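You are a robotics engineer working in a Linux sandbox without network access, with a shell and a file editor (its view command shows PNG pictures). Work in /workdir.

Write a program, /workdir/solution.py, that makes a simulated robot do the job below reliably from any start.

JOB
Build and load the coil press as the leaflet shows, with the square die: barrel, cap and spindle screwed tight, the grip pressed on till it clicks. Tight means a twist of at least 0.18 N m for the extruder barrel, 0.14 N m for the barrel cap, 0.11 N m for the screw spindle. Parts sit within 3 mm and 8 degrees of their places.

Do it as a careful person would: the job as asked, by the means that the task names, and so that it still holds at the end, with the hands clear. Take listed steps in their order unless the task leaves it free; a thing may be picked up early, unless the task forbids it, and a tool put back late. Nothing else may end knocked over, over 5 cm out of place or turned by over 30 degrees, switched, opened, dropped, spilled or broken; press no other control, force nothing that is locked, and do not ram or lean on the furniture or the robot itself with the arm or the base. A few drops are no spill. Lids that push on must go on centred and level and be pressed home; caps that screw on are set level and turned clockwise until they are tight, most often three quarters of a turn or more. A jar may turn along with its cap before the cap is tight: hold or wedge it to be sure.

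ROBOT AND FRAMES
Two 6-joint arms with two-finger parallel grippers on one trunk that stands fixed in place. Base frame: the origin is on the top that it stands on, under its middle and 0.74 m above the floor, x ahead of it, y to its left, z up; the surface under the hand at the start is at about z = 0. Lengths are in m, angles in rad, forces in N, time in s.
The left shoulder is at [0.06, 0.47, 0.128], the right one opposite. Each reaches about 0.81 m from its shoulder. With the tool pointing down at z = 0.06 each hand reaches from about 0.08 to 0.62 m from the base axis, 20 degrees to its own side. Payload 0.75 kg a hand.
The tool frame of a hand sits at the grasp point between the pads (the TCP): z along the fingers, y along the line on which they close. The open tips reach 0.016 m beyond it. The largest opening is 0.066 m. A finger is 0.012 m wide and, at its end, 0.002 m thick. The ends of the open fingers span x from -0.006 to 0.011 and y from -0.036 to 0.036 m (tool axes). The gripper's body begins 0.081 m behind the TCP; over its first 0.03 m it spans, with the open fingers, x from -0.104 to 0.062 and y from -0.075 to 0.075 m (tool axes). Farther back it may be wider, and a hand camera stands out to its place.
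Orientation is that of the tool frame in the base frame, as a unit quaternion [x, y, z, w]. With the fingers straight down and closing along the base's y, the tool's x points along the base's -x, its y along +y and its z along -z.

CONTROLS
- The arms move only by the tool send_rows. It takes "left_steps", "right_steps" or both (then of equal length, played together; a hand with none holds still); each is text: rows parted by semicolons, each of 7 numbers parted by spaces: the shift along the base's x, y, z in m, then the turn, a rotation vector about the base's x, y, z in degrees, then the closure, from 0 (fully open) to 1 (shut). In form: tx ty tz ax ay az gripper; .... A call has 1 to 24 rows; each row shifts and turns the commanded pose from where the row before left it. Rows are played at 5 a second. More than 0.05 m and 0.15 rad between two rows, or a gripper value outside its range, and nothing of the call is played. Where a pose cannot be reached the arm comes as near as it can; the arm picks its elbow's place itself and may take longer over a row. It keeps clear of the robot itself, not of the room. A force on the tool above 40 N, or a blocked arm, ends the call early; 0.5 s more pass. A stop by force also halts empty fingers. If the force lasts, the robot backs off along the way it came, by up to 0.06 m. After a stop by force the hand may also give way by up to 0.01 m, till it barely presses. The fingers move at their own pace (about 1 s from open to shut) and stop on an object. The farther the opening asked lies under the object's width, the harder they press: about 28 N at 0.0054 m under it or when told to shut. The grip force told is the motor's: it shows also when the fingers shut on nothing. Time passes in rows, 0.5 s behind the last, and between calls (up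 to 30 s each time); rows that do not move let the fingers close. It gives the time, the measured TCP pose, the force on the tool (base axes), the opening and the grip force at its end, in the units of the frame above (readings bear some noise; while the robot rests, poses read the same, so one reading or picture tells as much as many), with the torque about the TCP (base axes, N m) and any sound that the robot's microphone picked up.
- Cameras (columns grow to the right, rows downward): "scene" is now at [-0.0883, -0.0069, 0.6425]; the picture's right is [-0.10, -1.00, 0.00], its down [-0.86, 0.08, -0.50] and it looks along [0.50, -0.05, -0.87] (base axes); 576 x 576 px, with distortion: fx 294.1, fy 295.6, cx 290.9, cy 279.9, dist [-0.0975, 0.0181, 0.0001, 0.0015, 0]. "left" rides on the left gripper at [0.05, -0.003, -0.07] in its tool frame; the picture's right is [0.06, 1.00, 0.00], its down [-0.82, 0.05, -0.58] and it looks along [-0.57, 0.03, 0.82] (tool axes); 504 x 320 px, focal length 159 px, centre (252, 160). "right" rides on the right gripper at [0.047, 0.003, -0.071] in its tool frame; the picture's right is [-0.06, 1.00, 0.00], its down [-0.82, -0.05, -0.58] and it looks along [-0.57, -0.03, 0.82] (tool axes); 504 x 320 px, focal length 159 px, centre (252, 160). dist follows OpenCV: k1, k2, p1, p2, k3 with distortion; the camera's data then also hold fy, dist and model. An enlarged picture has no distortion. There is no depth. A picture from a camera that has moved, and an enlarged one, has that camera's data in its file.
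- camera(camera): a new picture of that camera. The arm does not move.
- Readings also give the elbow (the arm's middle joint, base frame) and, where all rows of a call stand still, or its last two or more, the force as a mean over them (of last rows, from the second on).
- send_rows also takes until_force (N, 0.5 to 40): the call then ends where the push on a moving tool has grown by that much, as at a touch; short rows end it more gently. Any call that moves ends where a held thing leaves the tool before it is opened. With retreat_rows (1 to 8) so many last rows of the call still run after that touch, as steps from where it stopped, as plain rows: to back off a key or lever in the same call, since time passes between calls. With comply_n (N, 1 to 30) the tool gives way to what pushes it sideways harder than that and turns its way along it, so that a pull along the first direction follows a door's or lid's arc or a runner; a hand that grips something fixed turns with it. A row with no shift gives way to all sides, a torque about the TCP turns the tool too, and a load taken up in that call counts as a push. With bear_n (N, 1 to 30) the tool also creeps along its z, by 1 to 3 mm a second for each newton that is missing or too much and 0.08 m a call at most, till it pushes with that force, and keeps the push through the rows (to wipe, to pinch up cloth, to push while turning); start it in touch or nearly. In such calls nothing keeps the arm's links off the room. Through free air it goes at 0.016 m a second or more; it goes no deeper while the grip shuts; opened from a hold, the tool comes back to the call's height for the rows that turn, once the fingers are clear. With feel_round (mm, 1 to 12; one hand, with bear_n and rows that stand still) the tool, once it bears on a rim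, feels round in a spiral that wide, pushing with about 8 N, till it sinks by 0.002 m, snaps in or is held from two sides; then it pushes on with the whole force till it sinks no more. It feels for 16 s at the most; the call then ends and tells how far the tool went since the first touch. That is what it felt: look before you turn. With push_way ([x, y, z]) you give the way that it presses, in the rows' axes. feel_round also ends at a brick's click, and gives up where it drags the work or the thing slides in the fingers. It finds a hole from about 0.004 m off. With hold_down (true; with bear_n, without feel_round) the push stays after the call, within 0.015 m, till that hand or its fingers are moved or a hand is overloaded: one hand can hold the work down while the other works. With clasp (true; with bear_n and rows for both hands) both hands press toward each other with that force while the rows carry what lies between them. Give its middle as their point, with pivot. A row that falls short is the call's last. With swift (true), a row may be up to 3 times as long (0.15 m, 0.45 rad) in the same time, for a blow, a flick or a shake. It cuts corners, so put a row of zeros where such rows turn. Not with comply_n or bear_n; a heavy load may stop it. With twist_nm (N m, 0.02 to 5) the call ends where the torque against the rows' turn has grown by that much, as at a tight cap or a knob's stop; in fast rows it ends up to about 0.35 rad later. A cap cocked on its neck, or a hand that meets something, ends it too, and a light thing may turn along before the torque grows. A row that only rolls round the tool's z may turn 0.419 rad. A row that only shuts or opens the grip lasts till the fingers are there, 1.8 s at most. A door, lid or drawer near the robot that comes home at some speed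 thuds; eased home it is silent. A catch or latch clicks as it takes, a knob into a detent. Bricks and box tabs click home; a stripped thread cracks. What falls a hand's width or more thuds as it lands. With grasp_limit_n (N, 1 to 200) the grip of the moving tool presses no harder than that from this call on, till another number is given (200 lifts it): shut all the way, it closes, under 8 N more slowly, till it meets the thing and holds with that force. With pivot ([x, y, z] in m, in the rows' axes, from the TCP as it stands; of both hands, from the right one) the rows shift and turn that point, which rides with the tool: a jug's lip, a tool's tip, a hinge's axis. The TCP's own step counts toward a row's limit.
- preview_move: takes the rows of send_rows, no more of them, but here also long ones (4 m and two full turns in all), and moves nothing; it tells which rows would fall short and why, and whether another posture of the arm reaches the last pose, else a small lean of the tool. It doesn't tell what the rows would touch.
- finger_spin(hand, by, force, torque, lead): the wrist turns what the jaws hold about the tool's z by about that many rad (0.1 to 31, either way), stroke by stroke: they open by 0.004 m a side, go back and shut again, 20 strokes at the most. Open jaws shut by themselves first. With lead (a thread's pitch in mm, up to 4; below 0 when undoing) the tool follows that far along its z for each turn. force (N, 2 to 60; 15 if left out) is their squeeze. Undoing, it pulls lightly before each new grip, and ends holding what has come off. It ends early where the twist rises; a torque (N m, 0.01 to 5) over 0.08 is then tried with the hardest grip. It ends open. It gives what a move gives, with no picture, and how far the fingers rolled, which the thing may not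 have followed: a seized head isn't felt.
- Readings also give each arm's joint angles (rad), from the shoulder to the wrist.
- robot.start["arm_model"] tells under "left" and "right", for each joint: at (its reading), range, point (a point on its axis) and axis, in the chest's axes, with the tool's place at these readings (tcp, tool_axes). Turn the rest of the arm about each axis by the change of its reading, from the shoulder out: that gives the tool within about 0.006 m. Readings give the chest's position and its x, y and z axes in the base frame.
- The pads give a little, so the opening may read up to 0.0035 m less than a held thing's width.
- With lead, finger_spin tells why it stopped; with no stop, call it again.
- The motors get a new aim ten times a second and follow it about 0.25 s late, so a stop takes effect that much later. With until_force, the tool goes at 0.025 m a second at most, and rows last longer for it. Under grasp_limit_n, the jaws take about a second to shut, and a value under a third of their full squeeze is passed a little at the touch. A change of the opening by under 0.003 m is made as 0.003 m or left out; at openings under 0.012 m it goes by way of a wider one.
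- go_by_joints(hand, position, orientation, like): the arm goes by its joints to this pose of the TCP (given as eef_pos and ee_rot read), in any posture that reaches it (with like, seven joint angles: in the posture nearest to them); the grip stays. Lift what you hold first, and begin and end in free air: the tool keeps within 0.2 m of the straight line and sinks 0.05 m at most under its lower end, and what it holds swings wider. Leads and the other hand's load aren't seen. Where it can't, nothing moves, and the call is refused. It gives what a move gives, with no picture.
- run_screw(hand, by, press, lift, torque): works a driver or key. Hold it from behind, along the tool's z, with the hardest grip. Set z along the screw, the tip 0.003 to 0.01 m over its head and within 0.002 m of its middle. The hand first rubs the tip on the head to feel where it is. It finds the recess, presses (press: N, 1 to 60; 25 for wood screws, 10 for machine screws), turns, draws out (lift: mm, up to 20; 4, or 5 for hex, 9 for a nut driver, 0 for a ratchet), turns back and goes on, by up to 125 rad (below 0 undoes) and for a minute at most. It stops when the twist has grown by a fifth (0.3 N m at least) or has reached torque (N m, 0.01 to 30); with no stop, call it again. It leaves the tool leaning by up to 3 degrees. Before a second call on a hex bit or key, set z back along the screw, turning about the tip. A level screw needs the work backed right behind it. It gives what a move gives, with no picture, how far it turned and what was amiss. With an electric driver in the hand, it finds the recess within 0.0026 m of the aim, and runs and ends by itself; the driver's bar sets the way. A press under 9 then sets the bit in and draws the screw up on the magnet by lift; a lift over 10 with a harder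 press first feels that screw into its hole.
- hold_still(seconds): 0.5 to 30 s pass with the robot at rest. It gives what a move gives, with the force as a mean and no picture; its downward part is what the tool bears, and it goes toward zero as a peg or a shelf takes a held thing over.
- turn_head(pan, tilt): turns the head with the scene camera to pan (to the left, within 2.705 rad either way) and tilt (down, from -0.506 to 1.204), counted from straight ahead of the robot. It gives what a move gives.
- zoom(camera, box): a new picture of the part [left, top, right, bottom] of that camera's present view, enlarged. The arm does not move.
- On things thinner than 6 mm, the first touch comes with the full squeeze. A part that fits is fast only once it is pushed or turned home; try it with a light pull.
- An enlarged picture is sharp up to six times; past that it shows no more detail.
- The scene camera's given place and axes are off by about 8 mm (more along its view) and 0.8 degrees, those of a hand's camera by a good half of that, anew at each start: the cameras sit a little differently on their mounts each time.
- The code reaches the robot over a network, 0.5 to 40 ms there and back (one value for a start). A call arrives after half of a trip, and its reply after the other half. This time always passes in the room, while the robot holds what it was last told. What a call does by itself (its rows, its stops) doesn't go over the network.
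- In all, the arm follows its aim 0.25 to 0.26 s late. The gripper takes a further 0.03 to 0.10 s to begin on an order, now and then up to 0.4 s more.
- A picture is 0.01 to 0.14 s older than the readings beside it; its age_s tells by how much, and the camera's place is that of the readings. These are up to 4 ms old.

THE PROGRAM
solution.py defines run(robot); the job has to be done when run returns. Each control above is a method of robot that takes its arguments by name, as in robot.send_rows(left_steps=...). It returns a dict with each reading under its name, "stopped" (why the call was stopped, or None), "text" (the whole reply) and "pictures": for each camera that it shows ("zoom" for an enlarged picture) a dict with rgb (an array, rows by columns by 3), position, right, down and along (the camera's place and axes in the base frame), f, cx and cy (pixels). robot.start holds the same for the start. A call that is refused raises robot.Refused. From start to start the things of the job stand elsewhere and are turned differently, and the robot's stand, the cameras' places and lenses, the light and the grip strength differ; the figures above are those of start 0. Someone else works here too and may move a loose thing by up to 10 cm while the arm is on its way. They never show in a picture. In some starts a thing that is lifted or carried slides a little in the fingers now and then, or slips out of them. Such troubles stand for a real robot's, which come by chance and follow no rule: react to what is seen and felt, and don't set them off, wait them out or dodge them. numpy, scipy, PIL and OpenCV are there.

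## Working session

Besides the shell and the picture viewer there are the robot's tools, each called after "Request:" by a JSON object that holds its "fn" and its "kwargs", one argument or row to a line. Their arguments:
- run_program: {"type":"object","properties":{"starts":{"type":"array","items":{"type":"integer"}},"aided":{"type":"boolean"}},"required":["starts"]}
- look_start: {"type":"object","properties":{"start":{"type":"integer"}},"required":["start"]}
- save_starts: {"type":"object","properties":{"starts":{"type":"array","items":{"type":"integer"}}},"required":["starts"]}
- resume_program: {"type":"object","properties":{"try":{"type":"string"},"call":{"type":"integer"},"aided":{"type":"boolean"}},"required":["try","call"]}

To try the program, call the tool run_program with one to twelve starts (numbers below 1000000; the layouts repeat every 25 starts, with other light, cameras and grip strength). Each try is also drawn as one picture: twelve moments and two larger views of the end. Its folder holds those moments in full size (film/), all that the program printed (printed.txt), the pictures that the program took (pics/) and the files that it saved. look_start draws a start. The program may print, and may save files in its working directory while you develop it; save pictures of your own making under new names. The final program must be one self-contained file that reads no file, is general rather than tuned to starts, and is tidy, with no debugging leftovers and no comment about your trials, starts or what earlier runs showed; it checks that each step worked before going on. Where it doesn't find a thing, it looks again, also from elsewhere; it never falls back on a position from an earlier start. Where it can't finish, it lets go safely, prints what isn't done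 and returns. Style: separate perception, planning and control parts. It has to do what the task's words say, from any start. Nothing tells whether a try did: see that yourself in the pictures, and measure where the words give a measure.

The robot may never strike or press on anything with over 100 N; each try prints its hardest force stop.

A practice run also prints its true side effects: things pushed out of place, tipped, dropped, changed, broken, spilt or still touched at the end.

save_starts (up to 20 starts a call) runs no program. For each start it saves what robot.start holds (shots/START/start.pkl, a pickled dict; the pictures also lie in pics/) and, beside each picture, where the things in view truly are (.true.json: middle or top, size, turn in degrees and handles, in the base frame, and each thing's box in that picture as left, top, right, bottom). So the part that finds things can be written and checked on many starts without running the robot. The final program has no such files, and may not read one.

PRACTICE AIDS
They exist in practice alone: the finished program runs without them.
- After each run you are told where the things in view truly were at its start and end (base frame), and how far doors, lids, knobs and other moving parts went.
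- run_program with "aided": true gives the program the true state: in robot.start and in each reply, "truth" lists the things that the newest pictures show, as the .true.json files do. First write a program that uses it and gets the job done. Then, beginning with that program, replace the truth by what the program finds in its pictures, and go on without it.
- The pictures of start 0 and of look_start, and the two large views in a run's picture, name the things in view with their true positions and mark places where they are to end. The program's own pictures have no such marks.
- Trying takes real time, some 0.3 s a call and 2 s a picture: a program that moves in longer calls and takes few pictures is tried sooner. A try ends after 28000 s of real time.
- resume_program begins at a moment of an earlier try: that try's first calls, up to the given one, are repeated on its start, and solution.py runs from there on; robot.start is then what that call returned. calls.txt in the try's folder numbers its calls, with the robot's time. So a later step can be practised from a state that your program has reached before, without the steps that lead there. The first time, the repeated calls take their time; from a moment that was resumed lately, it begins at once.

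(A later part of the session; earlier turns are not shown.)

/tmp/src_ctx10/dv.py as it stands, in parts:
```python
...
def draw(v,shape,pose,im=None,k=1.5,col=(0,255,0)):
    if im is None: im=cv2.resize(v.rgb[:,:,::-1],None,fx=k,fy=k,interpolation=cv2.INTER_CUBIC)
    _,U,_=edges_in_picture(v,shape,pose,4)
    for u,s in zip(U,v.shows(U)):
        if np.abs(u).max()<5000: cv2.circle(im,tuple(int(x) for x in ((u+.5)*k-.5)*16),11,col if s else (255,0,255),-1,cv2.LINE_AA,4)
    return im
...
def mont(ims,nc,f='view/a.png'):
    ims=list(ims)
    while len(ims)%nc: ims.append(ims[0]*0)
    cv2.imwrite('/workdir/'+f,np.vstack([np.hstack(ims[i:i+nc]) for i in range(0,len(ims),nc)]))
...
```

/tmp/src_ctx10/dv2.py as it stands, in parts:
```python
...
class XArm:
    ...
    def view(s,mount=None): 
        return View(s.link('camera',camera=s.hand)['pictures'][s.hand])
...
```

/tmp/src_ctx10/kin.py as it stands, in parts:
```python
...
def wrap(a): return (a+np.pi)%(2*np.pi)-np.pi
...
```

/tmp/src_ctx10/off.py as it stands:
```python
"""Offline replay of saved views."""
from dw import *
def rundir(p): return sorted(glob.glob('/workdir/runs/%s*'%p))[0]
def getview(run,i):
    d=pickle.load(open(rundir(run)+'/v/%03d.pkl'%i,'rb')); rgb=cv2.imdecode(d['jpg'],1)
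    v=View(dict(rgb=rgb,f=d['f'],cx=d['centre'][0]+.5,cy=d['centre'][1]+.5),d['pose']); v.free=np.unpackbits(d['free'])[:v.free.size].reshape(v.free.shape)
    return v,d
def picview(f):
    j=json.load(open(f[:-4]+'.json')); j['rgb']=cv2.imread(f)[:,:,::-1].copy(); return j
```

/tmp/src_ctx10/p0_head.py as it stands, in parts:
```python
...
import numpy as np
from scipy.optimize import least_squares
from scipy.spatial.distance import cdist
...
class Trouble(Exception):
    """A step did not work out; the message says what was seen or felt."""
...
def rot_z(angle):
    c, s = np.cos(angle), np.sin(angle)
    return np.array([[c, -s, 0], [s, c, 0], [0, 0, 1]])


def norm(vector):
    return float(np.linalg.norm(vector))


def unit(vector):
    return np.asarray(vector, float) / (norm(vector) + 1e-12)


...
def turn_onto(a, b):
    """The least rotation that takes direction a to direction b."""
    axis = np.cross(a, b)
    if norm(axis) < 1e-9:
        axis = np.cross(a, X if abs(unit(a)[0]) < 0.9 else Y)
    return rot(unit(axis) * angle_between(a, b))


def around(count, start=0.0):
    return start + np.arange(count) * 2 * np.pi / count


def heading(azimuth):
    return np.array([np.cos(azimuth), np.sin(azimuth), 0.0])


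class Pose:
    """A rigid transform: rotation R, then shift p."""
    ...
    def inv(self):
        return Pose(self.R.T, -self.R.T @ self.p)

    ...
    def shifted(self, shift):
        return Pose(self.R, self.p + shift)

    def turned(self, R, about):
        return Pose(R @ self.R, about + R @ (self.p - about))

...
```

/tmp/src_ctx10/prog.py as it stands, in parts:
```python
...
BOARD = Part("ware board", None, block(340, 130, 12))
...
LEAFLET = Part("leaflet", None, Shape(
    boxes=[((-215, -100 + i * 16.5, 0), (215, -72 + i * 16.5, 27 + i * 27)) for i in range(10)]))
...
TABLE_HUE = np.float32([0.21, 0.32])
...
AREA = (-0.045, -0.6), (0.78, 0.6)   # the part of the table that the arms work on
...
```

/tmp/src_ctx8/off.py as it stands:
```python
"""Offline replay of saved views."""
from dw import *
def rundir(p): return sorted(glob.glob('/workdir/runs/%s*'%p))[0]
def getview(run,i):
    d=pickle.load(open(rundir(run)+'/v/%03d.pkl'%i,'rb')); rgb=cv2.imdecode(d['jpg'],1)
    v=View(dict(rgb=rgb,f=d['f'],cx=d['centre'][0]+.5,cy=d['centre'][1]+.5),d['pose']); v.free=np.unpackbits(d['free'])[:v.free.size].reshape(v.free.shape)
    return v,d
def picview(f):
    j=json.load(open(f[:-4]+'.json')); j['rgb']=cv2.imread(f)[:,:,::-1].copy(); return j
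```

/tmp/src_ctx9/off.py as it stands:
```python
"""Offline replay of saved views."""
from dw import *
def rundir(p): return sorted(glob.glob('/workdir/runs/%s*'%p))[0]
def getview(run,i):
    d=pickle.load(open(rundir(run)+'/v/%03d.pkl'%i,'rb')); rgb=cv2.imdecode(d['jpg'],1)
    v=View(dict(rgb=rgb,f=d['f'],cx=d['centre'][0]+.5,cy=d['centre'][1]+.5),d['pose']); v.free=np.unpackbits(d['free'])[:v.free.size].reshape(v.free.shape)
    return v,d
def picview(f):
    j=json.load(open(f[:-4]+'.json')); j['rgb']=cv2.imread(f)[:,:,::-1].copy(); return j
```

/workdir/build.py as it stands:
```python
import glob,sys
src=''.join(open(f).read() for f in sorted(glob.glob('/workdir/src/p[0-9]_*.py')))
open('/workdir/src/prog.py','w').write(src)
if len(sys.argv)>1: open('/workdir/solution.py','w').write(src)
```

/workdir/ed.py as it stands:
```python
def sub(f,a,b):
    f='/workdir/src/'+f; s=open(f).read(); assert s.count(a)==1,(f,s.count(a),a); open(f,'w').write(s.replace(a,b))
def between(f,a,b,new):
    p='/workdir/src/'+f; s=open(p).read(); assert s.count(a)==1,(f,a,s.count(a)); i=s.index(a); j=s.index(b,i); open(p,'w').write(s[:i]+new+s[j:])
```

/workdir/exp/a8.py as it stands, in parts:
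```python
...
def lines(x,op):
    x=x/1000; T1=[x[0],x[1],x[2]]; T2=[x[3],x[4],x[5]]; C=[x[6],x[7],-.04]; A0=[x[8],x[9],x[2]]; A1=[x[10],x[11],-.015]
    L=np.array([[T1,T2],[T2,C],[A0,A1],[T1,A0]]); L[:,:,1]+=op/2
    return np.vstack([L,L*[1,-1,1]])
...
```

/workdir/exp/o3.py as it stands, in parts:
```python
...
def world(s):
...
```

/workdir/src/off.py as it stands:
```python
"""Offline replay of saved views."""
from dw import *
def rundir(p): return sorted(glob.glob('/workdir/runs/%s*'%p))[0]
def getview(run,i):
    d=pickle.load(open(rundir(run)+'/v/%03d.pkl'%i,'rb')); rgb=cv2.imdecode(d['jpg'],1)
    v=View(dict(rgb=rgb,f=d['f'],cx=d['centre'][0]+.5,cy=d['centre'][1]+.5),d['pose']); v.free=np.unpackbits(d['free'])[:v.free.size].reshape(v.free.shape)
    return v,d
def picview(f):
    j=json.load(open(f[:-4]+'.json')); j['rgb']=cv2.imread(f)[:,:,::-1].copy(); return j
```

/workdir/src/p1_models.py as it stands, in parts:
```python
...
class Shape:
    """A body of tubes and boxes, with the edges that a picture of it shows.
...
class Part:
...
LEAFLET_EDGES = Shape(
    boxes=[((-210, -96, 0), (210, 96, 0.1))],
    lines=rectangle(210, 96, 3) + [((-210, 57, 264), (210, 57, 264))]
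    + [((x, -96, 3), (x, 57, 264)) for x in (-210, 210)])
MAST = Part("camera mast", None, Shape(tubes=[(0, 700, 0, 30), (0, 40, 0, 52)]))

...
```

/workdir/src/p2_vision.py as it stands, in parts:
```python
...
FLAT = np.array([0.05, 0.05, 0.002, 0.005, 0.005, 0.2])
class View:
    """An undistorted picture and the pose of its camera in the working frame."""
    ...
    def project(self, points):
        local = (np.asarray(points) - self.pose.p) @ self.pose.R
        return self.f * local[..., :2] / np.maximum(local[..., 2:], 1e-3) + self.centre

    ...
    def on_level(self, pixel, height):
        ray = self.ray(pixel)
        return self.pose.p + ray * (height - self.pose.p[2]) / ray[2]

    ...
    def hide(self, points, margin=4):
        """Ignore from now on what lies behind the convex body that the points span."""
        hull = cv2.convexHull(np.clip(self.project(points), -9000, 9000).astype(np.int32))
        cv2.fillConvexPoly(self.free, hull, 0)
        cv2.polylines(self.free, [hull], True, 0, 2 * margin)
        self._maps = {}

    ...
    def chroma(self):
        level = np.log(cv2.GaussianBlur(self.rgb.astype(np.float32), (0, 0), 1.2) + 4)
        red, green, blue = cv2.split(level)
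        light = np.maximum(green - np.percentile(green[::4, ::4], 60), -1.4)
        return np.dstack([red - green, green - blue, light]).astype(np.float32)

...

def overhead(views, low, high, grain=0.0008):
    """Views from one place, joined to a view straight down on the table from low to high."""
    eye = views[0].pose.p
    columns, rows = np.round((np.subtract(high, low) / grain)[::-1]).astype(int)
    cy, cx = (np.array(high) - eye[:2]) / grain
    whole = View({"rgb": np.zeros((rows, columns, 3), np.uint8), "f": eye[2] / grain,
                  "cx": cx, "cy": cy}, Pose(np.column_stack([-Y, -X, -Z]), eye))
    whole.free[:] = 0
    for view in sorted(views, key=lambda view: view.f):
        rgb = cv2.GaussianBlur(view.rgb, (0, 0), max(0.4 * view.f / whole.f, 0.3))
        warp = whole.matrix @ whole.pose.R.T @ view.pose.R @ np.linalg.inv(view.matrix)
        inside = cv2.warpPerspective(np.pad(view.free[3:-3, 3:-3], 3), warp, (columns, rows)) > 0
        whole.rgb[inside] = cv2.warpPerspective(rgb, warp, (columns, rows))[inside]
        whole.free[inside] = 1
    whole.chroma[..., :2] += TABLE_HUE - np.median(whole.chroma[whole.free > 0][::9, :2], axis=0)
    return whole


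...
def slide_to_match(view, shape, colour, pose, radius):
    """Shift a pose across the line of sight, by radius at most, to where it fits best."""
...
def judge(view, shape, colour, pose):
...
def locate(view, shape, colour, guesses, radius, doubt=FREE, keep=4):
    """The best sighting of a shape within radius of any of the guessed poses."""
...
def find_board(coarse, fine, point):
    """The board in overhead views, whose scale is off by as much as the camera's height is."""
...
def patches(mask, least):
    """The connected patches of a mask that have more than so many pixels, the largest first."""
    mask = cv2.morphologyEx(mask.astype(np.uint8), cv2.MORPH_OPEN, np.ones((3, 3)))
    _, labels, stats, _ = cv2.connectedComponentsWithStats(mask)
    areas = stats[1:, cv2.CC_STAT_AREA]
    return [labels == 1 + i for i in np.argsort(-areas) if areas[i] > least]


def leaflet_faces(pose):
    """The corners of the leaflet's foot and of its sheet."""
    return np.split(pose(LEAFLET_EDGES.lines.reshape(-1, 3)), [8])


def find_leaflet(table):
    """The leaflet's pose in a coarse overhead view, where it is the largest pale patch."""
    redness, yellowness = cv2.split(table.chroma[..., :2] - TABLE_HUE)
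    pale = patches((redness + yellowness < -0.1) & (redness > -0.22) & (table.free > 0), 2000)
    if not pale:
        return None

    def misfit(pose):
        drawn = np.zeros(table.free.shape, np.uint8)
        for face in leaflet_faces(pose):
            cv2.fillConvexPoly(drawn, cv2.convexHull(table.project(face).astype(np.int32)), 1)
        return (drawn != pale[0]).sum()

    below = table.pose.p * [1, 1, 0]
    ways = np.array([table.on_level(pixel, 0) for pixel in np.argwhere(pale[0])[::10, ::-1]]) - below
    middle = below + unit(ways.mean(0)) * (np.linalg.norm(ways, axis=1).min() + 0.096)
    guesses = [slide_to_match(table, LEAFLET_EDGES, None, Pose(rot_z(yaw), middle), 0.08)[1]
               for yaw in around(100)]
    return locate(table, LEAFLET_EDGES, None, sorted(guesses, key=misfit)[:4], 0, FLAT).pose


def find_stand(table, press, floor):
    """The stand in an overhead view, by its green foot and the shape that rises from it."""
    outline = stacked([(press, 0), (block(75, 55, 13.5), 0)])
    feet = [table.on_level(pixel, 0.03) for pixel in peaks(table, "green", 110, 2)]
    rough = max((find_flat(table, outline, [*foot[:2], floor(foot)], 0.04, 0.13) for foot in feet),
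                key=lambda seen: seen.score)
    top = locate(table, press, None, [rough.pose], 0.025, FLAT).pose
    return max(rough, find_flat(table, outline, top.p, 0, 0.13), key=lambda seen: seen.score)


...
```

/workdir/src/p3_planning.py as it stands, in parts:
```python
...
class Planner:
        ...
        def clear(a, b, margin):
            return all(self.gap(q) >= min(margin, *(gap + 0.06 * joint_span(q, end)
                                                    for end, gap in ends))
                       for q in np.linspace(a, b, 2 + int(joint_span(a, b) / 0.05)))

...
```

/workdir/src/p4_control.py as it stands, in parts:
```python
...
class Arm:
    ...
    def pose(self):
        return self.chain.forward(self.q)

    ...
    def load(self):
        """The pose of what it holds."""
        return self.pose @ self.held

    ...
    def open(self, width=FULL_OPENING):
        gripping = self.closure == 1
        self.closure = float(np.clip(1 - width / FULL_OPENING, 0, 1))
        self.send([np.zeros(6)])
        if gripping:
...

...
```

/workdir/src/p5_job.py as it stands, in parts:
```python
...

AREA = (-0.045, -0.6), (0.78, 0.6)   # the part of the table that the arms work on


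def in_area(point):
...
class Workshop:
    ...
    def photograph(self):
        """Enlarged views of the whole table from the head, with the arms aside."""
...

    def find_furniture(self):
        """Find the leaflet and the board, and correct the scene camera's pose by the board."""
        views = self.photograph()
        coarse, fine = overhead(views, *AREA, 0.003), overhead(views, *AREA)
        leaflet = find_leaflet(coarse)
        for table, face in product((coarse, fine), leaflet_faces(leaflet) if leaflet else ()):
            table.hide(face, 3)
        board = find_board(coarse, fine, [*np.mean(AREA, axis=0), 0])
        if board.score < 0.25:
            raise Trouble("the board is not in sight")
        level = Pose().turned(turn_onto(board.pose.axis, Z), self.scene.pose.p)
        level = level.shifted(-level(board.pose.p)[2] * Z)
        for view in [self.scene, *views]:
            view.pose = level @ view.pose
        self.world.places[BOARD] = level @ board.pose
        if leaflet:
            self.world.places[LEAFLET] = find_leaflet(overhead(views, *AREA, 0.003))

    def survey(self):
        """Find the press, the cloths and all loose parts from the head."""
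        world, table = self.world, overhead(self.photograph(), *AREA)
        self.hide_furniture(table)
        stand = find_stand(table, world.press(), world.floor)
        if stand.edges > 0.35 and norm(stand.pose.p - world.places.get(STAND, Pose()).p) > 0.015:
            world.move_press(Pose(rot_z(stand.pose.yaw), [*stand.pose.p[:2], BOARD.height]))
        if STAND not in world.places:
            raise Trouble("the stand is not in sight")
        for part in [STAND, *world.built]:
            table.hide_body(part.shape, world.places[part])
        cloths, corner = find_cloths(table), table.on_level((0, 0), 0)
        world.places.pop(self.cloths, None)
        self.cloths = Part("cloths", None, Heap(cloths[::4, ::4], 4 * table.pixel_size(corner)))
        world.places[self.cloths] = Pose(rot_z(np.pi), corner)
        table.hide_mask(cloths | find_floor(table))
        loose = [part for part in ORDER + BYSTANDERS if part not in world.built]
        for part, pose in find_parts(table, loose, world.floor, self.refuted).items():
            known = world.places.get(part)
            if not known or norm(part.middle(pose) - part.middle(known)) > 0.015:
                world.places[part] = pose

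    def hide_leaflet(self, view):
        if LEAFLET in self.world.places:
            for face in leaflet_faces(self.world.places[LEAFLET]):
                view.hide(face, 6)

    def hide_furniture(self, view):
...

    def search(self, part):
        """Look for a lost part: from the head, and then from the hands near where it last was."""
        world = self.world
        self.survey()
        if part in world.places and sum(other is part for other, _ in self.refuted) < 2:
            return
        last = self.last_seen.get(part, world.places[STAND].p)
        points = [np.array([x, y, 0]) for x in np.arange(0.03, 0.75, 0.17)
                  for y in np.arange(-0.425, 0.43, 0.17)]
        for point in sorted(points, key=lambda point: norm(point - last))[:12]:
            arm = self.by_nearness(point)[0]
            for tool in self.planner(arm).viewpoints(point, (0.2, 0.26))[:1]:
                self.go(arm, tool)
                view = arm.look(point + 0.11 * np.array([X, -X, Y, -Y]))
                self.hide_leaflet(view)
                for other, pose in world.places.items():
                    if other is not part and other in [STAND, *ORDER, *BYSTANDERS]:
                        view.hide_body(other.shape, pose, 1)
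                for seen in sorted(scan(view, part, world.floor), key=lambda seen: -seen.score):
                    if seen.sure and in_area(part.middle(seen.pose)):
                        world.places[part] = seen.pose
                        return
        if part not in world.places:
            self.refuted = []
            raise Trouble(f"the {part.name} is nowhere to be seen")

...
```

```bash
cd /workdir && python build.py && cat > exp/s1.py <<'E'
import sys; sys.path.insert(0,'/workdir/src')
from off import *
def tiles(d):
    F=[f for f in sorted(glob.glob(d+'/pics/*_zoom.png'))][:6]
    sc=View(picview(sorted(glob.glob(d+'/pics/*_scene.png'))[1]))
    return sc,[View(picview(f),sc.pose) for f in F]
if __name__=='__main__':
    out={}
    for d in sorted(glob.glob('/workdir/runs/05[3-5]_*')+glob.glob('/workdir/runs/060_*')):
        sc,V=tiles(d); c=overhead(V,*AREA,0.003)
        w=pickle.load(open(d+'/ck_setup.pkl','rb')) if os.path.exists(d+'/ck_setup.pkl') else None
        L=w.world.places[LEAFLET] if w else Pose(rot_z(np.radians(-91)),(.487,.015,0))
        m=np.zeros(c.free.shape,np.uint8)
        for face in leaflet_faces(L): cv2.fillConvexPoly(m,cv2.convexHull(c.project(face).astype(np.int32)),1)
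        m=cv2.erode(m,np.ones((9,9)))>0
        r,y=cv2.split(c.chroma[...,:2]-TABLE_HUE); s=r+y
        print(d[-12:],'leaf sum',np.round(np.percentile(s[m],[10,50,90]),2),'red',np.round(np.percentile(r[m],[10,50]),2),'light',np.round(np.percentile(c.chroma[...,2][m],[10,50]),2),'table rgb',np.median(c.rgb[c.free>0],axis=0),'board',np.round(np.median(s[~m&(s>-.1)&(s<.1)]),2))
        out[d]=(sc,V,L)
E
OMP_NUM_THREADS=1 python exp/s1.py
```

```text
053_start167 leaf sum [-0.32 -0.29 -0.25] red [-0.12 -0.11] light [-0.27  0.14] table rgb [132. 106.  77.] board 0.02
053_start177 leaf sum [-0.32 -0.3  -0.27] red [-0.12 -0.12] light [-0.11  0.27] table rgb [138. 120.  94.] board 0.03
053_start179 leaf sum [-0.36 -0.33 -0.28] red [-0.14 -0.13] light [-0.28  0.18] table rgb [112.  94.  70.] board 0.02
053_start180 leaf sum [-0.39 -0.37 -0.31] red [-0.15 -0.14] light [-0.53  0.03] table rgb [118.  91.  66.] board 0.02
053_start181 leaf sum [-0.34 -0.32 -0.26] red [-0.13 -0.12] light [-0.21  0.2 ] table rgb [141. 111.  82.] board 0.02
053_start182 leaf sum [-0.33 -0.3  -0.26] red [-0.13 -0.11] light [-0.53  0.01] table rgb [126. 100.  74.] board 0.02
053_start184 leaf sum [-0.36 -0.34 -0.27] red [-0.13 -0.12] light [-0.51  0.  ] table rgb [133. 111.  82.] board 0.02
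053_start185 leaf sum [-0.41 -0.36 -0.29] red [-0.16 -0.14] light [-0.2   0.17] table rgb [119.  96.  71.] board 0.01
053_start188 leaf sum [-0.2  -0.15 -0.12] red [-0.14 -0.06] light [-0.66 -0.04] table rgb [114.  97.  72.] board 0.04
053_start190 leaf sum [-0.33 -0.32 -0.26] red [-0.12 -0.12] light [-0.51  0.03] table rgb [131. 104.  77.] board 0.02
053_start194 leaf sum [-0.35 -0.33 -0.3 ] red [-0.14 -0.13] light [-0.2   0.23] table rgb [131. 107.  78.] board 0.02
053_start197 leaf sum [-0.4  -0.36 -0.29] red [-0.15 -0.14] light [-0.3   0.16] table rgb [113.  92.  69.] board 0.02
054_start167 leaf sum [-0.32 -0.29 -0.25] red [-0.12 -0.11] light [-0.27  0.14] table rgb [132. 106.  77.] board 0.02
054_start179 leaf sum [-0.36 -0.33 -0.28] red [-0.14 -0.13] light [-0.28  0.18] table rgb [112.  94.  70.] board 0.02
054_start180 leaf sum [-0.39 -0.37 -0.31] red [-0.15 -0.14] light [-0.53  0.03] table rgb [118.  91.  66.] board 0.02
054_start181 leaf sum [-0.34 -0.32 -0.26] red [-0.13 -0.12] light [-0.21  0.2 ] table rgb [141. 111.  82.] board 0.02
054_start185 leaf sum [-0.4  -0.36 -0.29] red [-0.16 -0.14] light [-0.2   0.17] table rgb [119.  96.  71.] board 0.01
054_start188 leaf sum [-0.2  -0.15 -0.12] red [-0.14 -0.06] light [-0.68 -0.04] table rgb [114.  97.  72.] board 0.04
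054_start211 leaf sum [-0.36 -0.33 -0.28] red [-0.14 -0.13] light [-0.17  0.25] table rgb [135. 109.  81.] board 0.02
054_start212 leaf sum [-0.34 -0.31 -0.26] red [-0.13 -0.12] light [-0.18  0.24] table rgb [139. 111.  80.] board 0.02
054_start216 leaf sum [-0.34 -0.31 -0.27] red [-0.13 -0.12] light [-0.15  0.25] table rgb [130. 108.  77.] board 0.02
054_start218 leaf sum [-0.36 -0.34 -0.31] red [-0.14 -0.13] light [-0.21  0.23] table rgb [117.  94.  68.] board 0.02
054_start220 leaf sum [-0.34 -0.32 -0.27] red [-0.13 -0.13] light [-0.07  0.33] table rgb [121.  95.  68.] board 0.02
054_start221 leaf sum [-0.35 -0.33 -0.29] red [-0.13 -0.13] light [-0.13  0.3 ] table rgb [111.  94.  68.] board 0.02
055_start223 leaf sum [-0.32 -0.3  -0.24] red [-0.12 -0.11] light [-0.48  0.09] table rgb [143. 118.  85.] board 0.02
055_start224 leaf sum [-0.33 -0.31 -0.28] red [-0.12 -0.12] light [-0.22  0.24] table rgb [132. 105.  76.] board 0.02
055_start227 leaf sum [-0.38 -0.34 -0.29] red [-0.15 -0.13] light [-0.1   0.27] table rgb [143. 110.  78.] board 0.01
055_start229 leaf sum [-0.38 -0.36 -0.3 ] red [-0.15 -0.14] light [-0.26  0.23] table rgb [134. 101.  72.] board 0.02
055_start230 leaf sum [-0.4  -0.36 -0.32] red [-0.16 -0.14] light [-0.17  0.28] table rgb [99. 83. 62.] board 0.02
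055_start233 leaf sum [-0.2  -0.18 -0.15] red [-0.13 -0.06] light [-0.41  0.19] table rgb [150. 123.  90.] board 0.02
055_start235 leaf sum [-0.37 -0.34 -0.29] red [-0.14 -0.13] light [-0.21  0.21] table rgb [123.  97.  68.] board 0.02
055_start238 leaf sum [-0.18 -0.14 -0.1 ] red [-0.14 -0.05] light [-0.74 -0.14] table rgb [126. 109.  83.] board 0.02
055_start239 leaf sum [-0.36 -0.34 -0.31] red [-0.14 -0.13] light [-0.29  0.18] table rgb [128. 103.  77.] board 0.02
055_start240 leaf sum [-0.35 -0.32 -0.28] red [-0.13 -0.12] light [-0.19  0.24] table rgb [140. 117.  91.] board 0.02
055_start242 leaf sum [-0.33 -0.31 -0.26] red [-0.13 -0.11] light [-0.09  0.26] table rgb [160. 124.  89.] board 0.02
055_start244 leaf sum [-0.34 -0.32 -0.29] red [-0.13 -0.12] light [-0.25  0.17] table rgb [119. 102.  75.] board 0.02
060_start244 leaf sum [-0.34 -0.32 -0.29] red [-0.13 -0.12] light [-0.25  0.2 ] table rgb [119. 102.  75.] board 0.02
060_start301 leaf sum [-0.35 -0.34 -0.3 ] red [-0.14 -0.13] light [-0.36  0.17] table rgb [129.  95.  67.] board 0.02
060_start309 leaf sum [-0.32 -0.28 -0.24] red [-0.12 -0.11] light [-0.36  0.12] table rgb [160. 128.  92.] board 0.02
060_start324 leaf sum [-0.31 -0.3  -0.28] red [-0.12 -0.12] light [-0.05  0.36] table rgb [127. 108.  90.] board 0.02
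060_start326 leaf sum [-0.34 -0.31 -0.27] red [-0.13 -0.12] light [-0.25  0.24] table rgb [121. 100.  71.] board 0.02
060_start335 leaf sum [-0.37 -0.34 -0.3 ] red [-0.14 -0.13] light [-0.15  0.25] table rgb [131. 110.  83.] board 0.02
060_start337 leaf sum [-0.34 -0.32 -0.27] red [-0.13 -0.12] light [-0.1   0.29] table rgb [129. 101.  73.] board 0.02
060_start339 leaf sum [-0.38 -0.36 -0.3 ] red [-0.15 -0.13] light [-0.31  0.11] table rgb [141. 114.  82.] board 0.02
060_start342 leaf sum [-0.38 -0.34 -0.27] red [-0.15 -0.13] light [-0.45 -0.  ] table rgb [117.  96.  70.] board 0.02
060_start356 leaf sum [-0.39 -0.37 -0.31] red [-0.15 -0.14] light [-0.32  0.13] table rgb [128. 105.  76.] board 0.02
060_start358 leaf sum [-0.1  -0.08 -0.04] red [-0.1  -0.03] light [-0.9 -0.3] table rgb [99. 81. 62.] board 0.03
060_start365 leaf sum [-0.4  -0.37 -0.31] red [-0.15 -0.14] light [-0.3   0.18] table rgb [136. 119.  87.] board 0.02
```

```bash
cd /workdir && cat > /tmp/e.py <<'E'
from ed import *
between('p2_vision.py','def find_leaflet(table):','def find_stand(','''def fit_leaflet(table, patch):
    """The leaflet's pose that best covers a patch of a coarse overhead view."""
    def misfit(pose):
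        drawn = np.zeros(patch.shape, np.uint8)
        for face in leaflet_faces(pose):
            cv2.fillConvexPoly(drawn, cv2.convexHull(table.project(face).astype(np.int32)), 1)
        return (drawn != patch).sum()

    below = table.pose.p * [1, 1, 0]
    ways = np.array([table.on_level(pixel, 0) for pixel in np.argwhere(patch)[::10, ::-1]]) - below
    middle = below + unit(ways.mean(0)) * (np.linalg.norm(ways, axis=1).min() + 0.096)
    guesses = [slide_to_match(table, LEAFLET_EDGES, None, Pose(rot_z(yaw), middle), 0.08)[1]
               for yaw in around(100)]
    return locate(table, LEAFLET_EDGES, None, sorted(guesses, key=misfit)[:4], 0, FLAT).pose


def find_leaflet(table):
    """The leaflet's pose in a coarse overhead view: it is paler than wood, if hardly so in shade."""
    redness, yellowness = cv2.split(cv2.blur(table.chroma[..., :2] - TABLE_HUE, (3, 3)))
    poses = [fit_leaflet(table, patch) for by in (0.16, 0.1, 0.06, 0.03, 0.01) for patch in patches(
        (redness + yellowness < -by) & (redness > -0.22) & (table.free > 0), 3000)[:2]]
    return max(poses, key=lambda pose: judge(table, SHEET_EDGES, None, pose).score, default=None)


''')
sub('p1_models.py','''MAST = Part(''','''SHEET_EDGES = Shape(boxes=1000 * LEAFLET_EDGES.boxes, lines=1000 * LEAFLET_EDGES.lines[[0, 4, 5, 6]])
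MAST = Part(''')
E
PYTHONPATH=. python /tmp/e.py && python build.py && cat > exp/s2.py <<'E'
import sys; sys.path.insert(0,'/workdir/exp')
from s1 import *
R=[];_f=prog.fit_leaflet
def ff(t,p):
    r=_f(t,p); R.append((r,p.sum(),judge(t,SHEET_EDGES,None,r).score)); return r
prog.fit_leaflet=ff
for d in [rundir(x) for x in sys.argv[1:]]:
    sc,V=tiles(d); c=overhead(V,*AREA,0.003)
    for y in (-.47,.47): c.hide([np.array([.06,y,z])+r*heading(a) for a in around(12) for z,r in ((0,.12),(.2,.07))])
    c.hide([0.056 * heading(a) + back * X for a in around(12) for back in (0, -0.15)])
    w=pickle.load(open(d+'/ck_setup.pkl','rb')) if os.path.exists(d+'/ck_setup.pkl') else None
    L=w.world.places[LEAFLET] if w else Pose(rot_z(np.radians(-91)),(.487,.015,0))
    R.clear(); t=time.time(); P=prog.find_leaflet(c)
    print(d[-12:],'err',mm(P.p-L.p),'%.0f'%np.degrees(wrap(P.yaw-L.yaw)),'%.0fs'%(time.time()-t),' '.join('%d/%.0f/%.2f'%(a/1000,1000*norm(r.p-P.p),s) for r,a,s in R))
E
OMP_NUM_THREADS=1 python exp/s2.py 060_start358 053_start188 055_start233 055_start238 060_start309 060_start339 060_start324 060_start335 055_start223 055_start242 060_start365 053_start180
```

```text
060_start358 err [4.4 -1.9 -0.9] 2 3s 16/8/0.54 18/0/0.57 3/351/0.41 19/0/0.57 12/329/0.34
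053_start188 err [-7.6 2.5 -1.0] 2 2s 6/118/0.27 19/0/0.56 20/0/0.56 20/0/0.56 21/3/0.52 11/334/0.28
055_start233 err [-7.0 4.0 -2.1] 2 2s 17/0/0.45 19/2/0.40 20/2/0.42 20/0/0.45 20/0/0.45 5/331/0.45
055_start238 err [-262.8 -108.3 -0.3] -176 2s 18/265/0.32 19/265/0.32 19/265/0.32 20/266/0.37 8/0/0.47
060_start309 err [-4.0 3.4 -2.0] -0 3s 11/0/0.74 11/0/0.73 12/0/0.73 12/0/0.74 8/372/0.26 28/1/0.29
060_start339 err [-2.5 -7.1 -1.6] -0 2s 10/2/0.66 10/0/0.72 11/2/0.66 14/2/0.66 27/34/0.26
060_start324 err [7.8 -4.8 2.8] 0 3s 11/0/0.81 12/0/0.81 12/9/0.80 14/9/0.80 6/386/0.26 28/0/0.81
060_start335 err [-6.9 -1.8 -2.8] -0 3s 9/0/0.85 9/0/0.85 10/0/0.85 12/1/0.79 21/109/0.39 4/324/0.23
055_start223 err [-7.3 6.4 0.1] -0 2s 10/0/0.72 11/0/0.72 11/0/0.72 18/0/0.72 25/0/0.72
055_start242 err [-4.4 4.9 -0.5] -0 2s 12/1/0.80 13/0/0.81 14/1/0.80 15/2/0.80 25/1/0.80
060_start365 err [1.9 -9.3 1.5] 1 3s 12/0/0.81 12/0/0.81 13/0/0.81 17/95/0.29 19/165/0.21
053_start180 err [6.6 5.3 3.1] -0 3s 12/0/0.77 13/0/0.77 14/0/0.75 16/0/0.77 27/7/0.75
```

```bash
cd /workdir && cat > exp/s3.py <<'E'
import sys; sys.path.insert(0,'/workdir/exp')
from s1 import *
R=[];_f=prog.fit_leaflet
def ff(t,p):
    r=_f(t,p); R.append((r,p)); return r
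prog.fit_leaflet=ff
ims=[]
for d in [rundir(x) for x in sys.argv[1:]]:
    sc,V=tiles(d); c=overhead(V,*AREA,0.003)
    for y in (-.47,.47): c.hide([np.array([.06,y,z])+r*heading(a) for a in around(12) for z,r in ((0,.12),(.2,.07))])
    c.hide([0.056 * heading(a) + back * X for a in around(12) for back in (0, -0.15)])
    R.clear(); P=prog.find_leaflet(c)
    for r,p in [R[1],R[-1]]:
        r=r[0] if isinstance(r,tuple) else r
        im=draw(c,LEAFLET_EDGES,r,k=1.8); m=cv2.resize(p.astype(np.uint8),im.shape[1::-1]); cv2.drawContours(im,cv2.findContours(m,cv2.RETR_EXTERNAL,1)[0],-1,(0,0,255),1); ims.append(im)
mont(ims,2)
E
OMP_NUM_THREADS=1 python exp/s3.py 055_start238 060_start358; grep -n "def mont" -A4 src/dv.py
```

```text
15:def mont(ims,nc,f='view/a.png'):
16-    ims=list(ims)
17-    while len(ims)%nc: ims.append(ims[0]*0)
18-    cv2.imwrite('/workdir/'+f,np.vstack([np.hstack(ims[i:i+nc]) for i in range(0,len(ims),nc)]))
19-def dims(views,poses,make,prm,free,colour=None):
```

View /workdir/view/a.png

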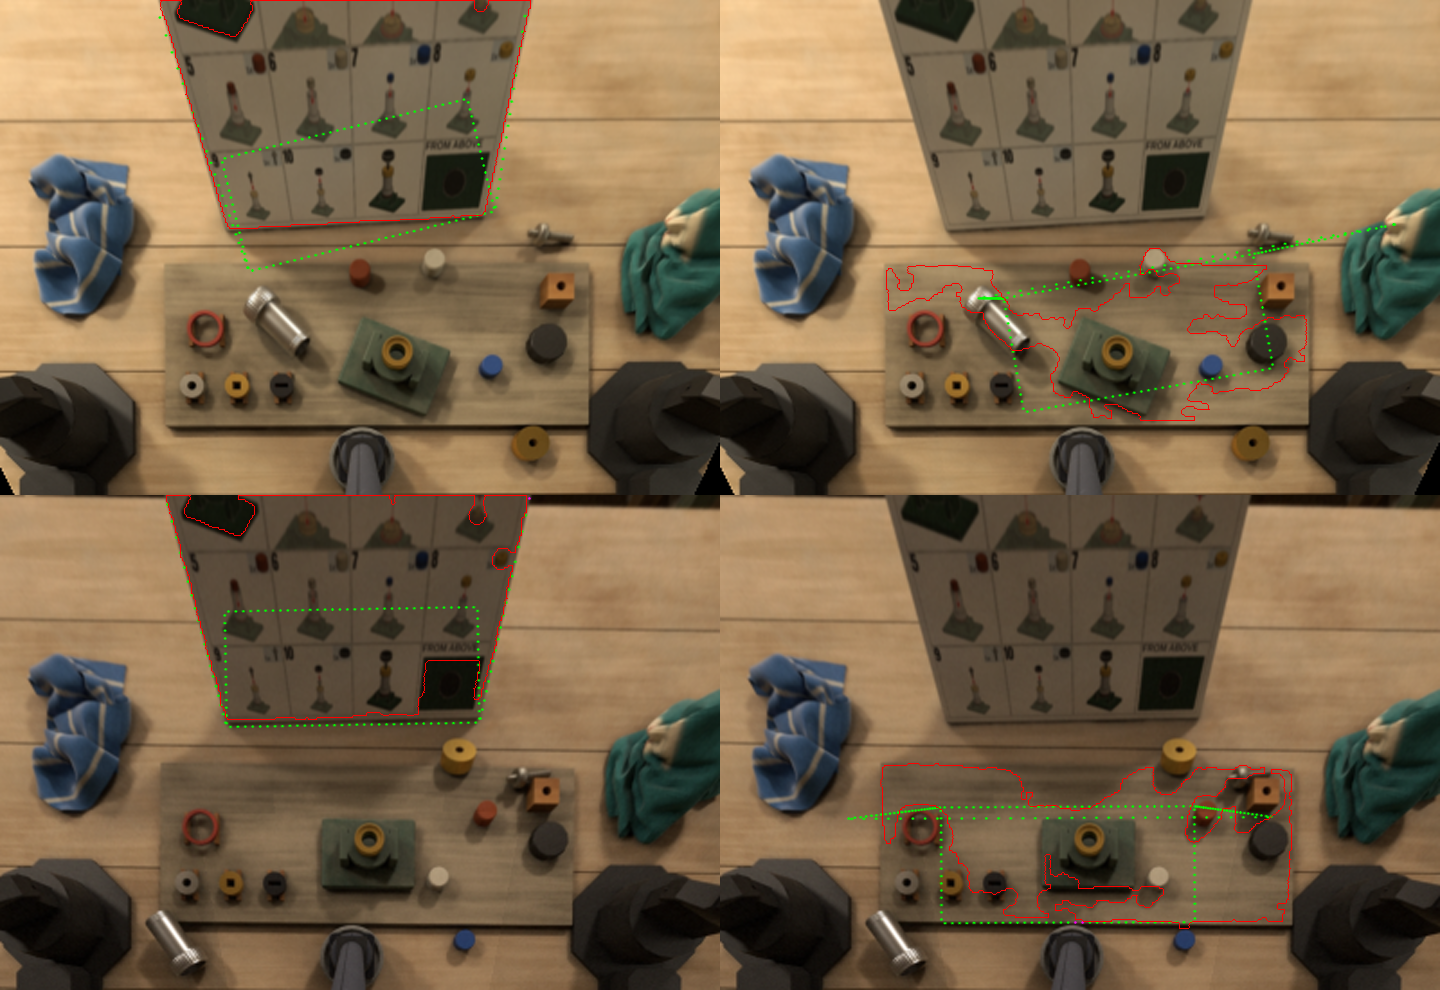

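```bash
cd /workdir && cat > /tmp/e.py <<'E'
from ed import *
between('p2_vision.py','def fit_leaflet(table, patch):','def find_stand(','''def fit_leaflet(table, patch):
    """The misfit and the pose of the leaflet that best covers a patch of a coarse overhead view."""
    def placed(place):
        return Pose(rot_z(place[2]), [*place[:2], 0])

    def misfit(place):
        drawn = np.zeros(patch.shape, np.uint8)
        for face in leaflet_faces(placed(place)):
            cv2.fillConvexPoly(drawn, cv2.convexHull(np.int32(8 * table.project(face))), 1, shift=3)
        return (drawn != patch).sum() / patch.sum()

    below = table.pose.p * [1, 1, 0]
    ways = np.array([table.on_level(pixel, 0) for pixel in np.argwhere(patch)[::10, ::-1]]) - below
    middle = below + unit(ways.mean(0)) * (np.linalg.norm(ways, axis=1).min() + 0.096)
    simplex = np.vstack([np.zeros(3), np.diag([0.03, 0.03, 0.15])])
    fits = [minimize(misfit, start, method="Nelder-Mead", options={"initial_simplex": start + simplex})
            for start in sorted(([*middle[:2], yaw] for yaw in around(24)), key=misfit)[:4]]
    return min(((fit.fun, placed(fit.x)) for fit in fits), key=lambda pair: pair[0])


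def find_leaflet(table):
    """The leaflet's pose in a coarse overhead view: it is paler than wood, if hardly so in shade."""
    redness, yellowness = cv2.split(cv2.blur(table.chroma[..., :2] - TABLE_HUE, (3, 3)))
    fits = [fit_leaflet(table, patch) for by in (0.16, 0.1, 0.06, 0.03, 0.01) for patch in patches(
        (redness + yellowness < -by) & (redness > -0.22) & (table.free > 0), 3000)[:2]]
    if not fits:
        raise Trouble("the leaflet is not in sight")
    _, pose = min(fits, key=lambda pair: pair[0])
    from_behind = pose.inv(table.pose.p)[1] > 0
    return locate(table, LEAFLET_EDGES if from_behind else SHEET_EDGES, None, [pose], 0.012, FLAT).pose


''')
sub('p0_head.py','import least_squares','import least_squares, minimize')
between('p5_job.py','        coarse, fine = overhead(views, *AREA, 0.003), overhead(views, *AREA)','    def survey(self):','''        coarse, fine = self.table_view(views, 0.003), self.table_view(views)
        for table, face in product((coarse, fine), leaflet_faces(find_leaflet(coarse))):
            table.hide(face, 3)
        board = find_board(coarse, fine, [*np.mean(AREA, axis=0), 0])
        if board.score < 0.25:
            raise Trouble("the board is not in sight")
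        level = Pose().turned(turn_onto(board.pose.axis, Z), self.scene.pose.p)
        level = level.shifted(-level(board.pose.p)[2] * Z)
        for view in [self.scene, *views]:
            view.pose = level @ view.pose
        self.world.places[BOARD] = level @ board.pose
        self.world.places[LEAFLET] = find_leaflet(self.table_view(views, 0.003))

''')
sub('p5_job.py','''        world, table = self.world, overhead(self.photograph(), *AREA)
        self.hide_furniture(table)
''','''        world, table = self.world, self.table_view(self.photograph())
        self.hide_leaflet(table)
''')
between('p5_job.py','    def hide_leaflet(self, view):','    def search(self, part):','''    def hide_leaflet(self, view):
        for face in leaflet_faces(self.world.places[LEAFLET]):
            view.hide(face, 6)

''')
sub('p5_job.py','''    def find_furniture(self):''','''    def table_view(self, views, grain=0.0008):
        """The head's views joined to one of the table from above, the robot itself hidden."""
        table = overhead(views, *AREA, grain)
        table.hide([0.056 * heading(a) + back * X for a in around(12) for back in (0, -0.15)], 1)
        for arm in self.arms:
            table.hide([arm.chain.shoulder * [1, 1, 0] + radius * heading(a) + z * Z
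                        for a in around(12) for z, radius in ((0, 0.123), (0.2, 0.073))], 1)
        return table

    def find_furniture(self):''')
sub('p2_vision.py','def overhead(views, low, high, grain=0.0008):','def overhead(views, low, high, grain):')
E
PYTHONPATH=. python /tmp/e.py && python build.py && cat > exp/s2.py <<'E'
import sys; sys.path.insert(0,'/workdir/exp')
from s1 import *
R=[];_f=prog.fit_leaflet
def ff(t,p):
    r=_f(t,p); R.append((r[1],p.sum(),r[0])); return r
prog.fit_leaflet=ff
w=pickle.load(open(rundir('060_start309')+'/ck_setup.pkl','rb'))
for d in [rundir(x) for x in sys.argv[1:]]:
    sc,V=tiles(d); w.scene=View(picview(sorted(glob.glob(d+'/pics/*_scene.png'))[1])); w.photograph=lambda: V
    o=pickle.load(open(d+'/ck_setup.pkl','rb')).world.places if os.path.exists(d+'/ck_setup.pkl') else {LEAFLET:Pose(rot_z(np.radians(-91)),(.487,.015,0)),BOARD:Pose(rot_z(np.pi/2),(.1956,-.018,0))}
    L=o[LEAFLET]; R.clear(); t=time.time(); w.find_furniture(); P=w.world.places[LEAFLET]; B=w.world.places[BOARD]
    s=int(d.split('start')[1])%25; T={t['name']:t for t in json.load(open(f'shots/{s}/pics/000_scene.true.json'))['things']}
    print(d[-12:],'d',mm(P.p-L.p),'%.1f'%np.degrees(wrap(P.yaw-L.yaw)),'board',mm(B.p-o[BOARD].p),'%.0fs'%(time.time()-t),' '.join('%d/%.0f/%.2f'%(a/1000,1000*norm(r.p-P.p),s) for r,a,s in R[len(R)//2:]))
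E
(OMP_NUM_THREADS=1 python exp/s2.py 060_start358 053_start188 055_start233 055_start238 060_start309 060_start339 060_start324 060_start335 055_start223 055_start242 060_start365 053_start180 > /tmp/a1 &  OMP_NUM_THREADS=1 python exp/s2.py 053_start167 053_start177 053_start179 053_start181 053_start182 053_start184 053_start185 053_start190 053_start194 053_start197 054_start211 054_start216 > /tmp/a2; wait; cat /tmp/a1 /tmp/a2)
```

```text
060_start358 d [15.0 -6.6 -0.2] 13.4 board [-12.0 -26.6 0.0] 8s 17/8/0.23 19/7/0.19 4/344/1.04 20/10/0.18 11/350/0.53
053_start188 d [-5.0 -7.3 -1.1] 12.9 board [-17.1 -23.9 0.0] 8s 5/85/1.00 20/5/0.19 21/2/0.17 22/5/0.16 3/357/1.89 22/6/0.15 10/346/0.49
055_start233 d [4.4 -4.2 -1.0] 17.1 board [-14.0 -43.3 0.0] 8s 18/15/0.29 20/13/0.19 21/14/0.17 21/15/0.16 21/18/0.15 4/369/1.11
055_start238 d [7.8 2.3 0.7] -2.5 board [0.3 -0.2 0.0] 7s 18/8/0.18 19/3/0.13 19/2/0.13 20/2/0.13 8/333/0.70
060_start309 d [0.0 -0.0 -0.0] -0.0 board [0.0 0.0 0.0] 7s 11/5/0.03 11/6/0.06 12/7/0.08 12/7/0.10 8/456/0.90 29/24/0.45
060_start339 d [-2.1 -0.5 -0.5] -0.7 board [0.0 -0.0 0.0] 7s 10/5/0.05 11/6/0.08 11/7/0.11 14/6/0.30 26/111/0.61
060_start324 d [-0.1 -0.2 0.0] 0.0 board [-0.1 -0.0 0.0] 7s 28/23/0.62 10/1/0.03 11/2/0.03 11/1/0.05 21/2/0.48 28/41/0.60
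060_start335 d [0.0 -0.0 -0.0] 0.0 board [0.0 0.0 0.0] 8s 9/3/0.05 10/4/0.09 10/2/0.13 12/6/0.24 21/106/0.53 4/430/1.18
055_start223 d [0.2 0.7 0.2] 0.1 board [0.0 0.0 0.0] 7s 10/2/0.03 11/2/0.03 11/2/0.05 18/2/0.40 25/5/0.57
055_start242 d [-0.0 -0.0 -0.0] 0.0 board [-0.1 0.0 0.0] 7s 12/5/0.03 13/4/0.10 14/5/0.14 15/5/0.20 25/26/0.55
060_start365 d [-0.0 0.0 -0.0] -0.0 board [0.0 0.0 0.0] 8s 11/5/0.05 12/5/0.08 13/6/0.14 17/109/0.47 20/109/0.42
053_start180 d [-0.0 0.0 0.0] -0.0 board [0.0 0.0 0.0] 8s 12/3/0.03 13/3/0.08 13/4/0.13 16/4/0.25 27/21/0.56
053_start167 d [0.0 0.0 -0.0] 0.0 board [0.0 -0.0 0.0] 5s 12/7/0.05 13/8/0.10 14/9/0.18 22/11/0.48 27/27/0.47
053_start177 d [0.0 -0.0 -0.0] 0.0 board [0.0 -0.0 0.0] 7s 11/5/0.05 12/4/0.06 13/4/0.08 13/4/0.14 4/492/1.20 27/14/0.53
053_start179 d [-0.0 -0.0 0.0] 0.0 board [0.0 0.0 0.0] 8s 12/6/0.09 12/7/0.13 13/8/0.16 14/9/0.21 3/513/1.19 27/9/0.59
053_start181 d [-0.0 0.0 0.0] -0.0 board [0.0 0.0 0.0] 8s 11/6/0.04 12/7/0.07 12/7/0.10 13/8/0.14 3/566/1.29 15/8/0.25 10/471/0.94
053_start182 d [0.0 0.0 -0.0] -0.0 board [0.0 0.0 0.0] 8s 9/1/0.01 10/1/0.03 10/3/0.08 11/3/0.11 9/348/0.88 14/352/0.76 11/4/0.15
053_start184 d [0.0 -0.0 -0.0] 0.0 board [0.0 0.0 0.0] 7s 11/5/0.03 11/6/0.07 11/7/0.09 12/8/0.12 3/500/1.34 16/9/0.33 9/341/0.96
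053_start185 d [0.0 0.0 -0.0] 0.0 board [0.0 0.0 0.0] 8s 9/6/0.08 10/5/0.11 11/6/0.16 14/3/0.31 22/100/0.51 3/363/1.48
053_start190 d [-0.0 -0.0 -0.0] 0.0 board [0.0 0.0 0.0] 8s 11/4/0.03 12/5/0.06 12/6/0.09 12/7/0.11 13/7/0.15 11/336/0.92
053_start194 d [-0.3 0.7 0.2] 0.1 board [-0.4 0.6 -0.0] 8s 10/1/0.04 10/2/0.06 10/3/0.08 11/3/0.14 3/510/1.12 20/5/0.51 6/506/0.85
053_start197 d [-0.1 -0.7 -1.6] -0.1 board [0.0 0.0 0.0] 7s 11/3/0.04 12/3/0.09 12/4/0.13 17/7/0.37 27/106/0.58
054_start211 d [-0.0 -0.2 -0.1] -0.0 board [-0.1 -0.2 0.0] 7s 12/3/0.03 12/4/0.05 13/4/0.09 15/5/0.22 23/64/0.54
054_start216 d [-0.2 -0.4 0.0] 0.0 board [-0.1 -0.5 0.0] 7s 11/6/0.04 12/7/0.07 12/9/0.10 13/8/0.13 4/553/1.15 28/25/0.56
```

```bash
cd /workdir && cat > /tmp/e.py <<'E'
from ed import *
sub('p2_vision.py','''def fit_leaflet(table, patch):
    """The misfit and the pose of the leaflet that best covers a patch of a coarse overhead view."""''','''def fit_leaflet(table, patch, bare):
    """Misfit and pose of the leaflet that covers most of a patch and least of the bare table."""''')
sub('p2_vision.py','return (drawn != patch).sum() / patch.sum()','return np.where(drawn, bare, patch).sum() / patch.sum()')
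between('p2_vision.py','    fits = [fit_leaflet(table, patch)','def find_stand(','''    plain, fits = (redness > -0.22) & (table.free > 0), []
    for by in (0.16, 0.1, 0.06, 0.03, 0.01):
        pale = redness + yellowness < -by
        fits += [fit_leaflet(table, patch, plain & ~pale) for patch in patches(plain & pale, 3000)[:2]]
    if not fits:
        raise Trouble("the leaflet is not in sight")
    _, pose = min(fits, key=lambda pair: pair[0])
    edges = LEAFLET_EDGES if pose.inv(table.pose.p)[1] > 0 else SHEET_EDGES
    guesses = [pose @ Pose(rot_z(yaw)) for yaw in np.arange(-0.12, 0.13, 0.02)]
    return locate(table, edges, None, guesses, 0.02, FLAT).pose


''')
E
PYTHONPATH=. python /tmp/e.py && python build.py && sed -i 's/def ff(t,p):/def ff(t,p,b):/; s/_f(t,p)/_f(t,p,b)/' exp/s2.py && (OMP_NUM_THREADS=1 python exp/s2.py 060_start358 053_start188 055_start233 055_start238 > /tmp/a1 &  OMP_NUM_THREADS=1 python exp/s2.py 060_start309 060_start339 060_start324 060_start335 > /tmp/a2; wait; cat /tmp/a1 /tmp/a2); python - <<'E'
import json
for s in (8,13):
    T={t['name']:t for t in json.load(open(f'/workdir/shots/{s}/pics/000_scene.true.json'))['things']}
    print(T['coil press leaflet']['centre'],T['coil press leaflet']['yaw'],T['coil press ware board']['centre'],T['coil press ware board']['yaw'])
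E
```

```text
060_start358 d [35.7 -6.1 0.1] 4.5 board [-12.0 -26.6 0.0] 9s 17/19/0.20 19/28/0.15 4/382/0.91 20/31/0.14 11/370/0.50
053_start188 d [-37.4 11.5 -1.0] 4.4 board [-17.1 -23.9 0.0] 8s 5/107/0.97 20/36/0.15 21/33/0.13 22/29/0.12 3/397/1.43 22/28/0.11 10/335/0.44
055_start233 d [-38.9 6.0 -1.0] 6.3 board [-14.0 -43.3 0.0] 8s 18/58/0.26 20/40/0.15 21/35/0.14 21/37/0.12 21/32/0.12 4/328/0.89
055_start238 d [3.0 0.8 0.4] -4.3 board [0.3 -0.2 0.0] 6s 18/13/0.10 19/7/0.06 19/5/0.05 20/4/0.05 8/320/0.65
060_start309 d [0.0 -0.0 -0.0] -0.0 board [0.0 0.0 0.0] 8s 11/4/0.03 11/6/0.06 12/6/0.08 12/7/0.10 8/237/0.71 29/28/0.42
060_start339 d [-2.1 -0.5 -0.5] -0.7 board [0.0 -0.0 0.0] 6s 10/5/0.04 11/6/0.08 11/6/0.11 14/6/0.30 26/111/0.59
060_start324 d [0.1 0.9 -0.0] 0.0 board [-0.1 -0.0 0.0] 7s 28/62/0.60 10/3/0.02 11/2/0.03 11/2/0.04 21/2/0.48 28/46/0.56
060_start335 d [-0.0 -0.2 -0.1] -0.0 board [-0.0 0.0 0.0] 7s 9/3/0.04 10/4/0.09 10/2/0.13 12/3/0.25 21/106/0.42 4/430/1.13
[0.493, 0.004, 0.133] -88.0 [0.19, -0.025, 0.02] -90.0
[0.484, 0.014, 0.133] -87.0 [0.19, -0.025, 0.02] -90.0
```

```bash
cd /workdir && cat > /tmp/e.py <<'E'
from ed import *
sub('p5_job.py','''        coarse, fine = self.table_view(views, 0.003), self.table_view(views)
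        for table, face in product((coarse, fine), leaflet_faces(find_leaflet(coarse))):
            table.hide(face, 3)
''','''        leaflet = find_leaflet(self.table_view(views, COARSE))
        coarse, fine = overhead(views, *AREA, COARSE), overhead(views, *AREA, FINE)
        for table, face in product((coarse, fine), leaflet_faces(leaflet)):
            table.hide(face, 3)
''')
sub('p5_job.py','find_leaflet(self.table_view(views, 0.003))','find_leaflet(self.table_view(views, COARSE))')
sub('p5_job.py','def table_view(self, views, grain=0.0008):','def table_view(self, views, grain):')
sub('p5_job.py','self.table_view(self.photograph())','self.table_view(self.photograph(), FINE)')
sub('p5_job.py','''AREA = (-0.045, -0.6), (0.78, 0.6)   # the part of the table that the arms work on
''','''AREA = (-0.045, -0.6), (0.78, 0.6)      # the part of the table that the arms work on
COARSE, FINE = 0.003, 0.0008            # sizes of a pixel in views of all of it
''')
E
PYTHONPATH=. python /tmp/e.py && python build.py && cat >> exp/s2.py <<'E'
    print('     abs',mm(P.p-B.p),'%.1f'%np.degrees(P.yaw-B.yaw), 'true',mm(np.subtract(T['coil press leaflet']['centre'],T['coil press ware board']['centre'])))
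E
(OMP_NUM_THREADS=1 python exp/s2.py 060_start358 053_start188 > /tmp/a1 &  OMP_NUM_THREADS=1 python exp/s2.py  055_start233 055_start238 > /tmp/a2; wait; cat /tmp/a1 /tmp/a2)
```

```text
060_start358 d [7.9 -7.1 0.4] 2.4 board [0.1 -0.2 0.0] 7s 15/43/0.19 18/15/0.10 3/305/1.36 19/11/0.08 12/325/0.56
     abs [299.3 26.1 0.4] -178.2 true [303.0 29.0 113.0]
053_start188 d [-0.0 -0.0 -0.3] 0.0 board [0.0 0.0 0.0] 8s 7/136/0.76 19/10/0.08 19/6/0.05 20/3/0.05 3/373/1.19 20/2/0.05 12/353/0.46
     abs [292.9 36.0 0.6] -179.0 true [294.0 39.0 113.0]
055_start233 d [-0.4 -0.3 -0.3] 0.0 board [0.0 0.0 0.0] 8s 16/21/0.19 19/7/0.05 19/5/0.04 20/4/0.04 20/3/0.05 5/329/0.86
     abs [299.6 24.1 0.6] -180.5 true [303.0 29.0 113.0]
055_start238 d [2.4 1.0 0.4] -4.3 board [-0.0 -0.0 0.0] 6s 18/13/0.10 19/7/0.06 19/5/0.05 20/4/0.05 9/310/0.62
     abs [292.4 40.6 0.8] -178.9 true [294.0 39.0 113.0]
```

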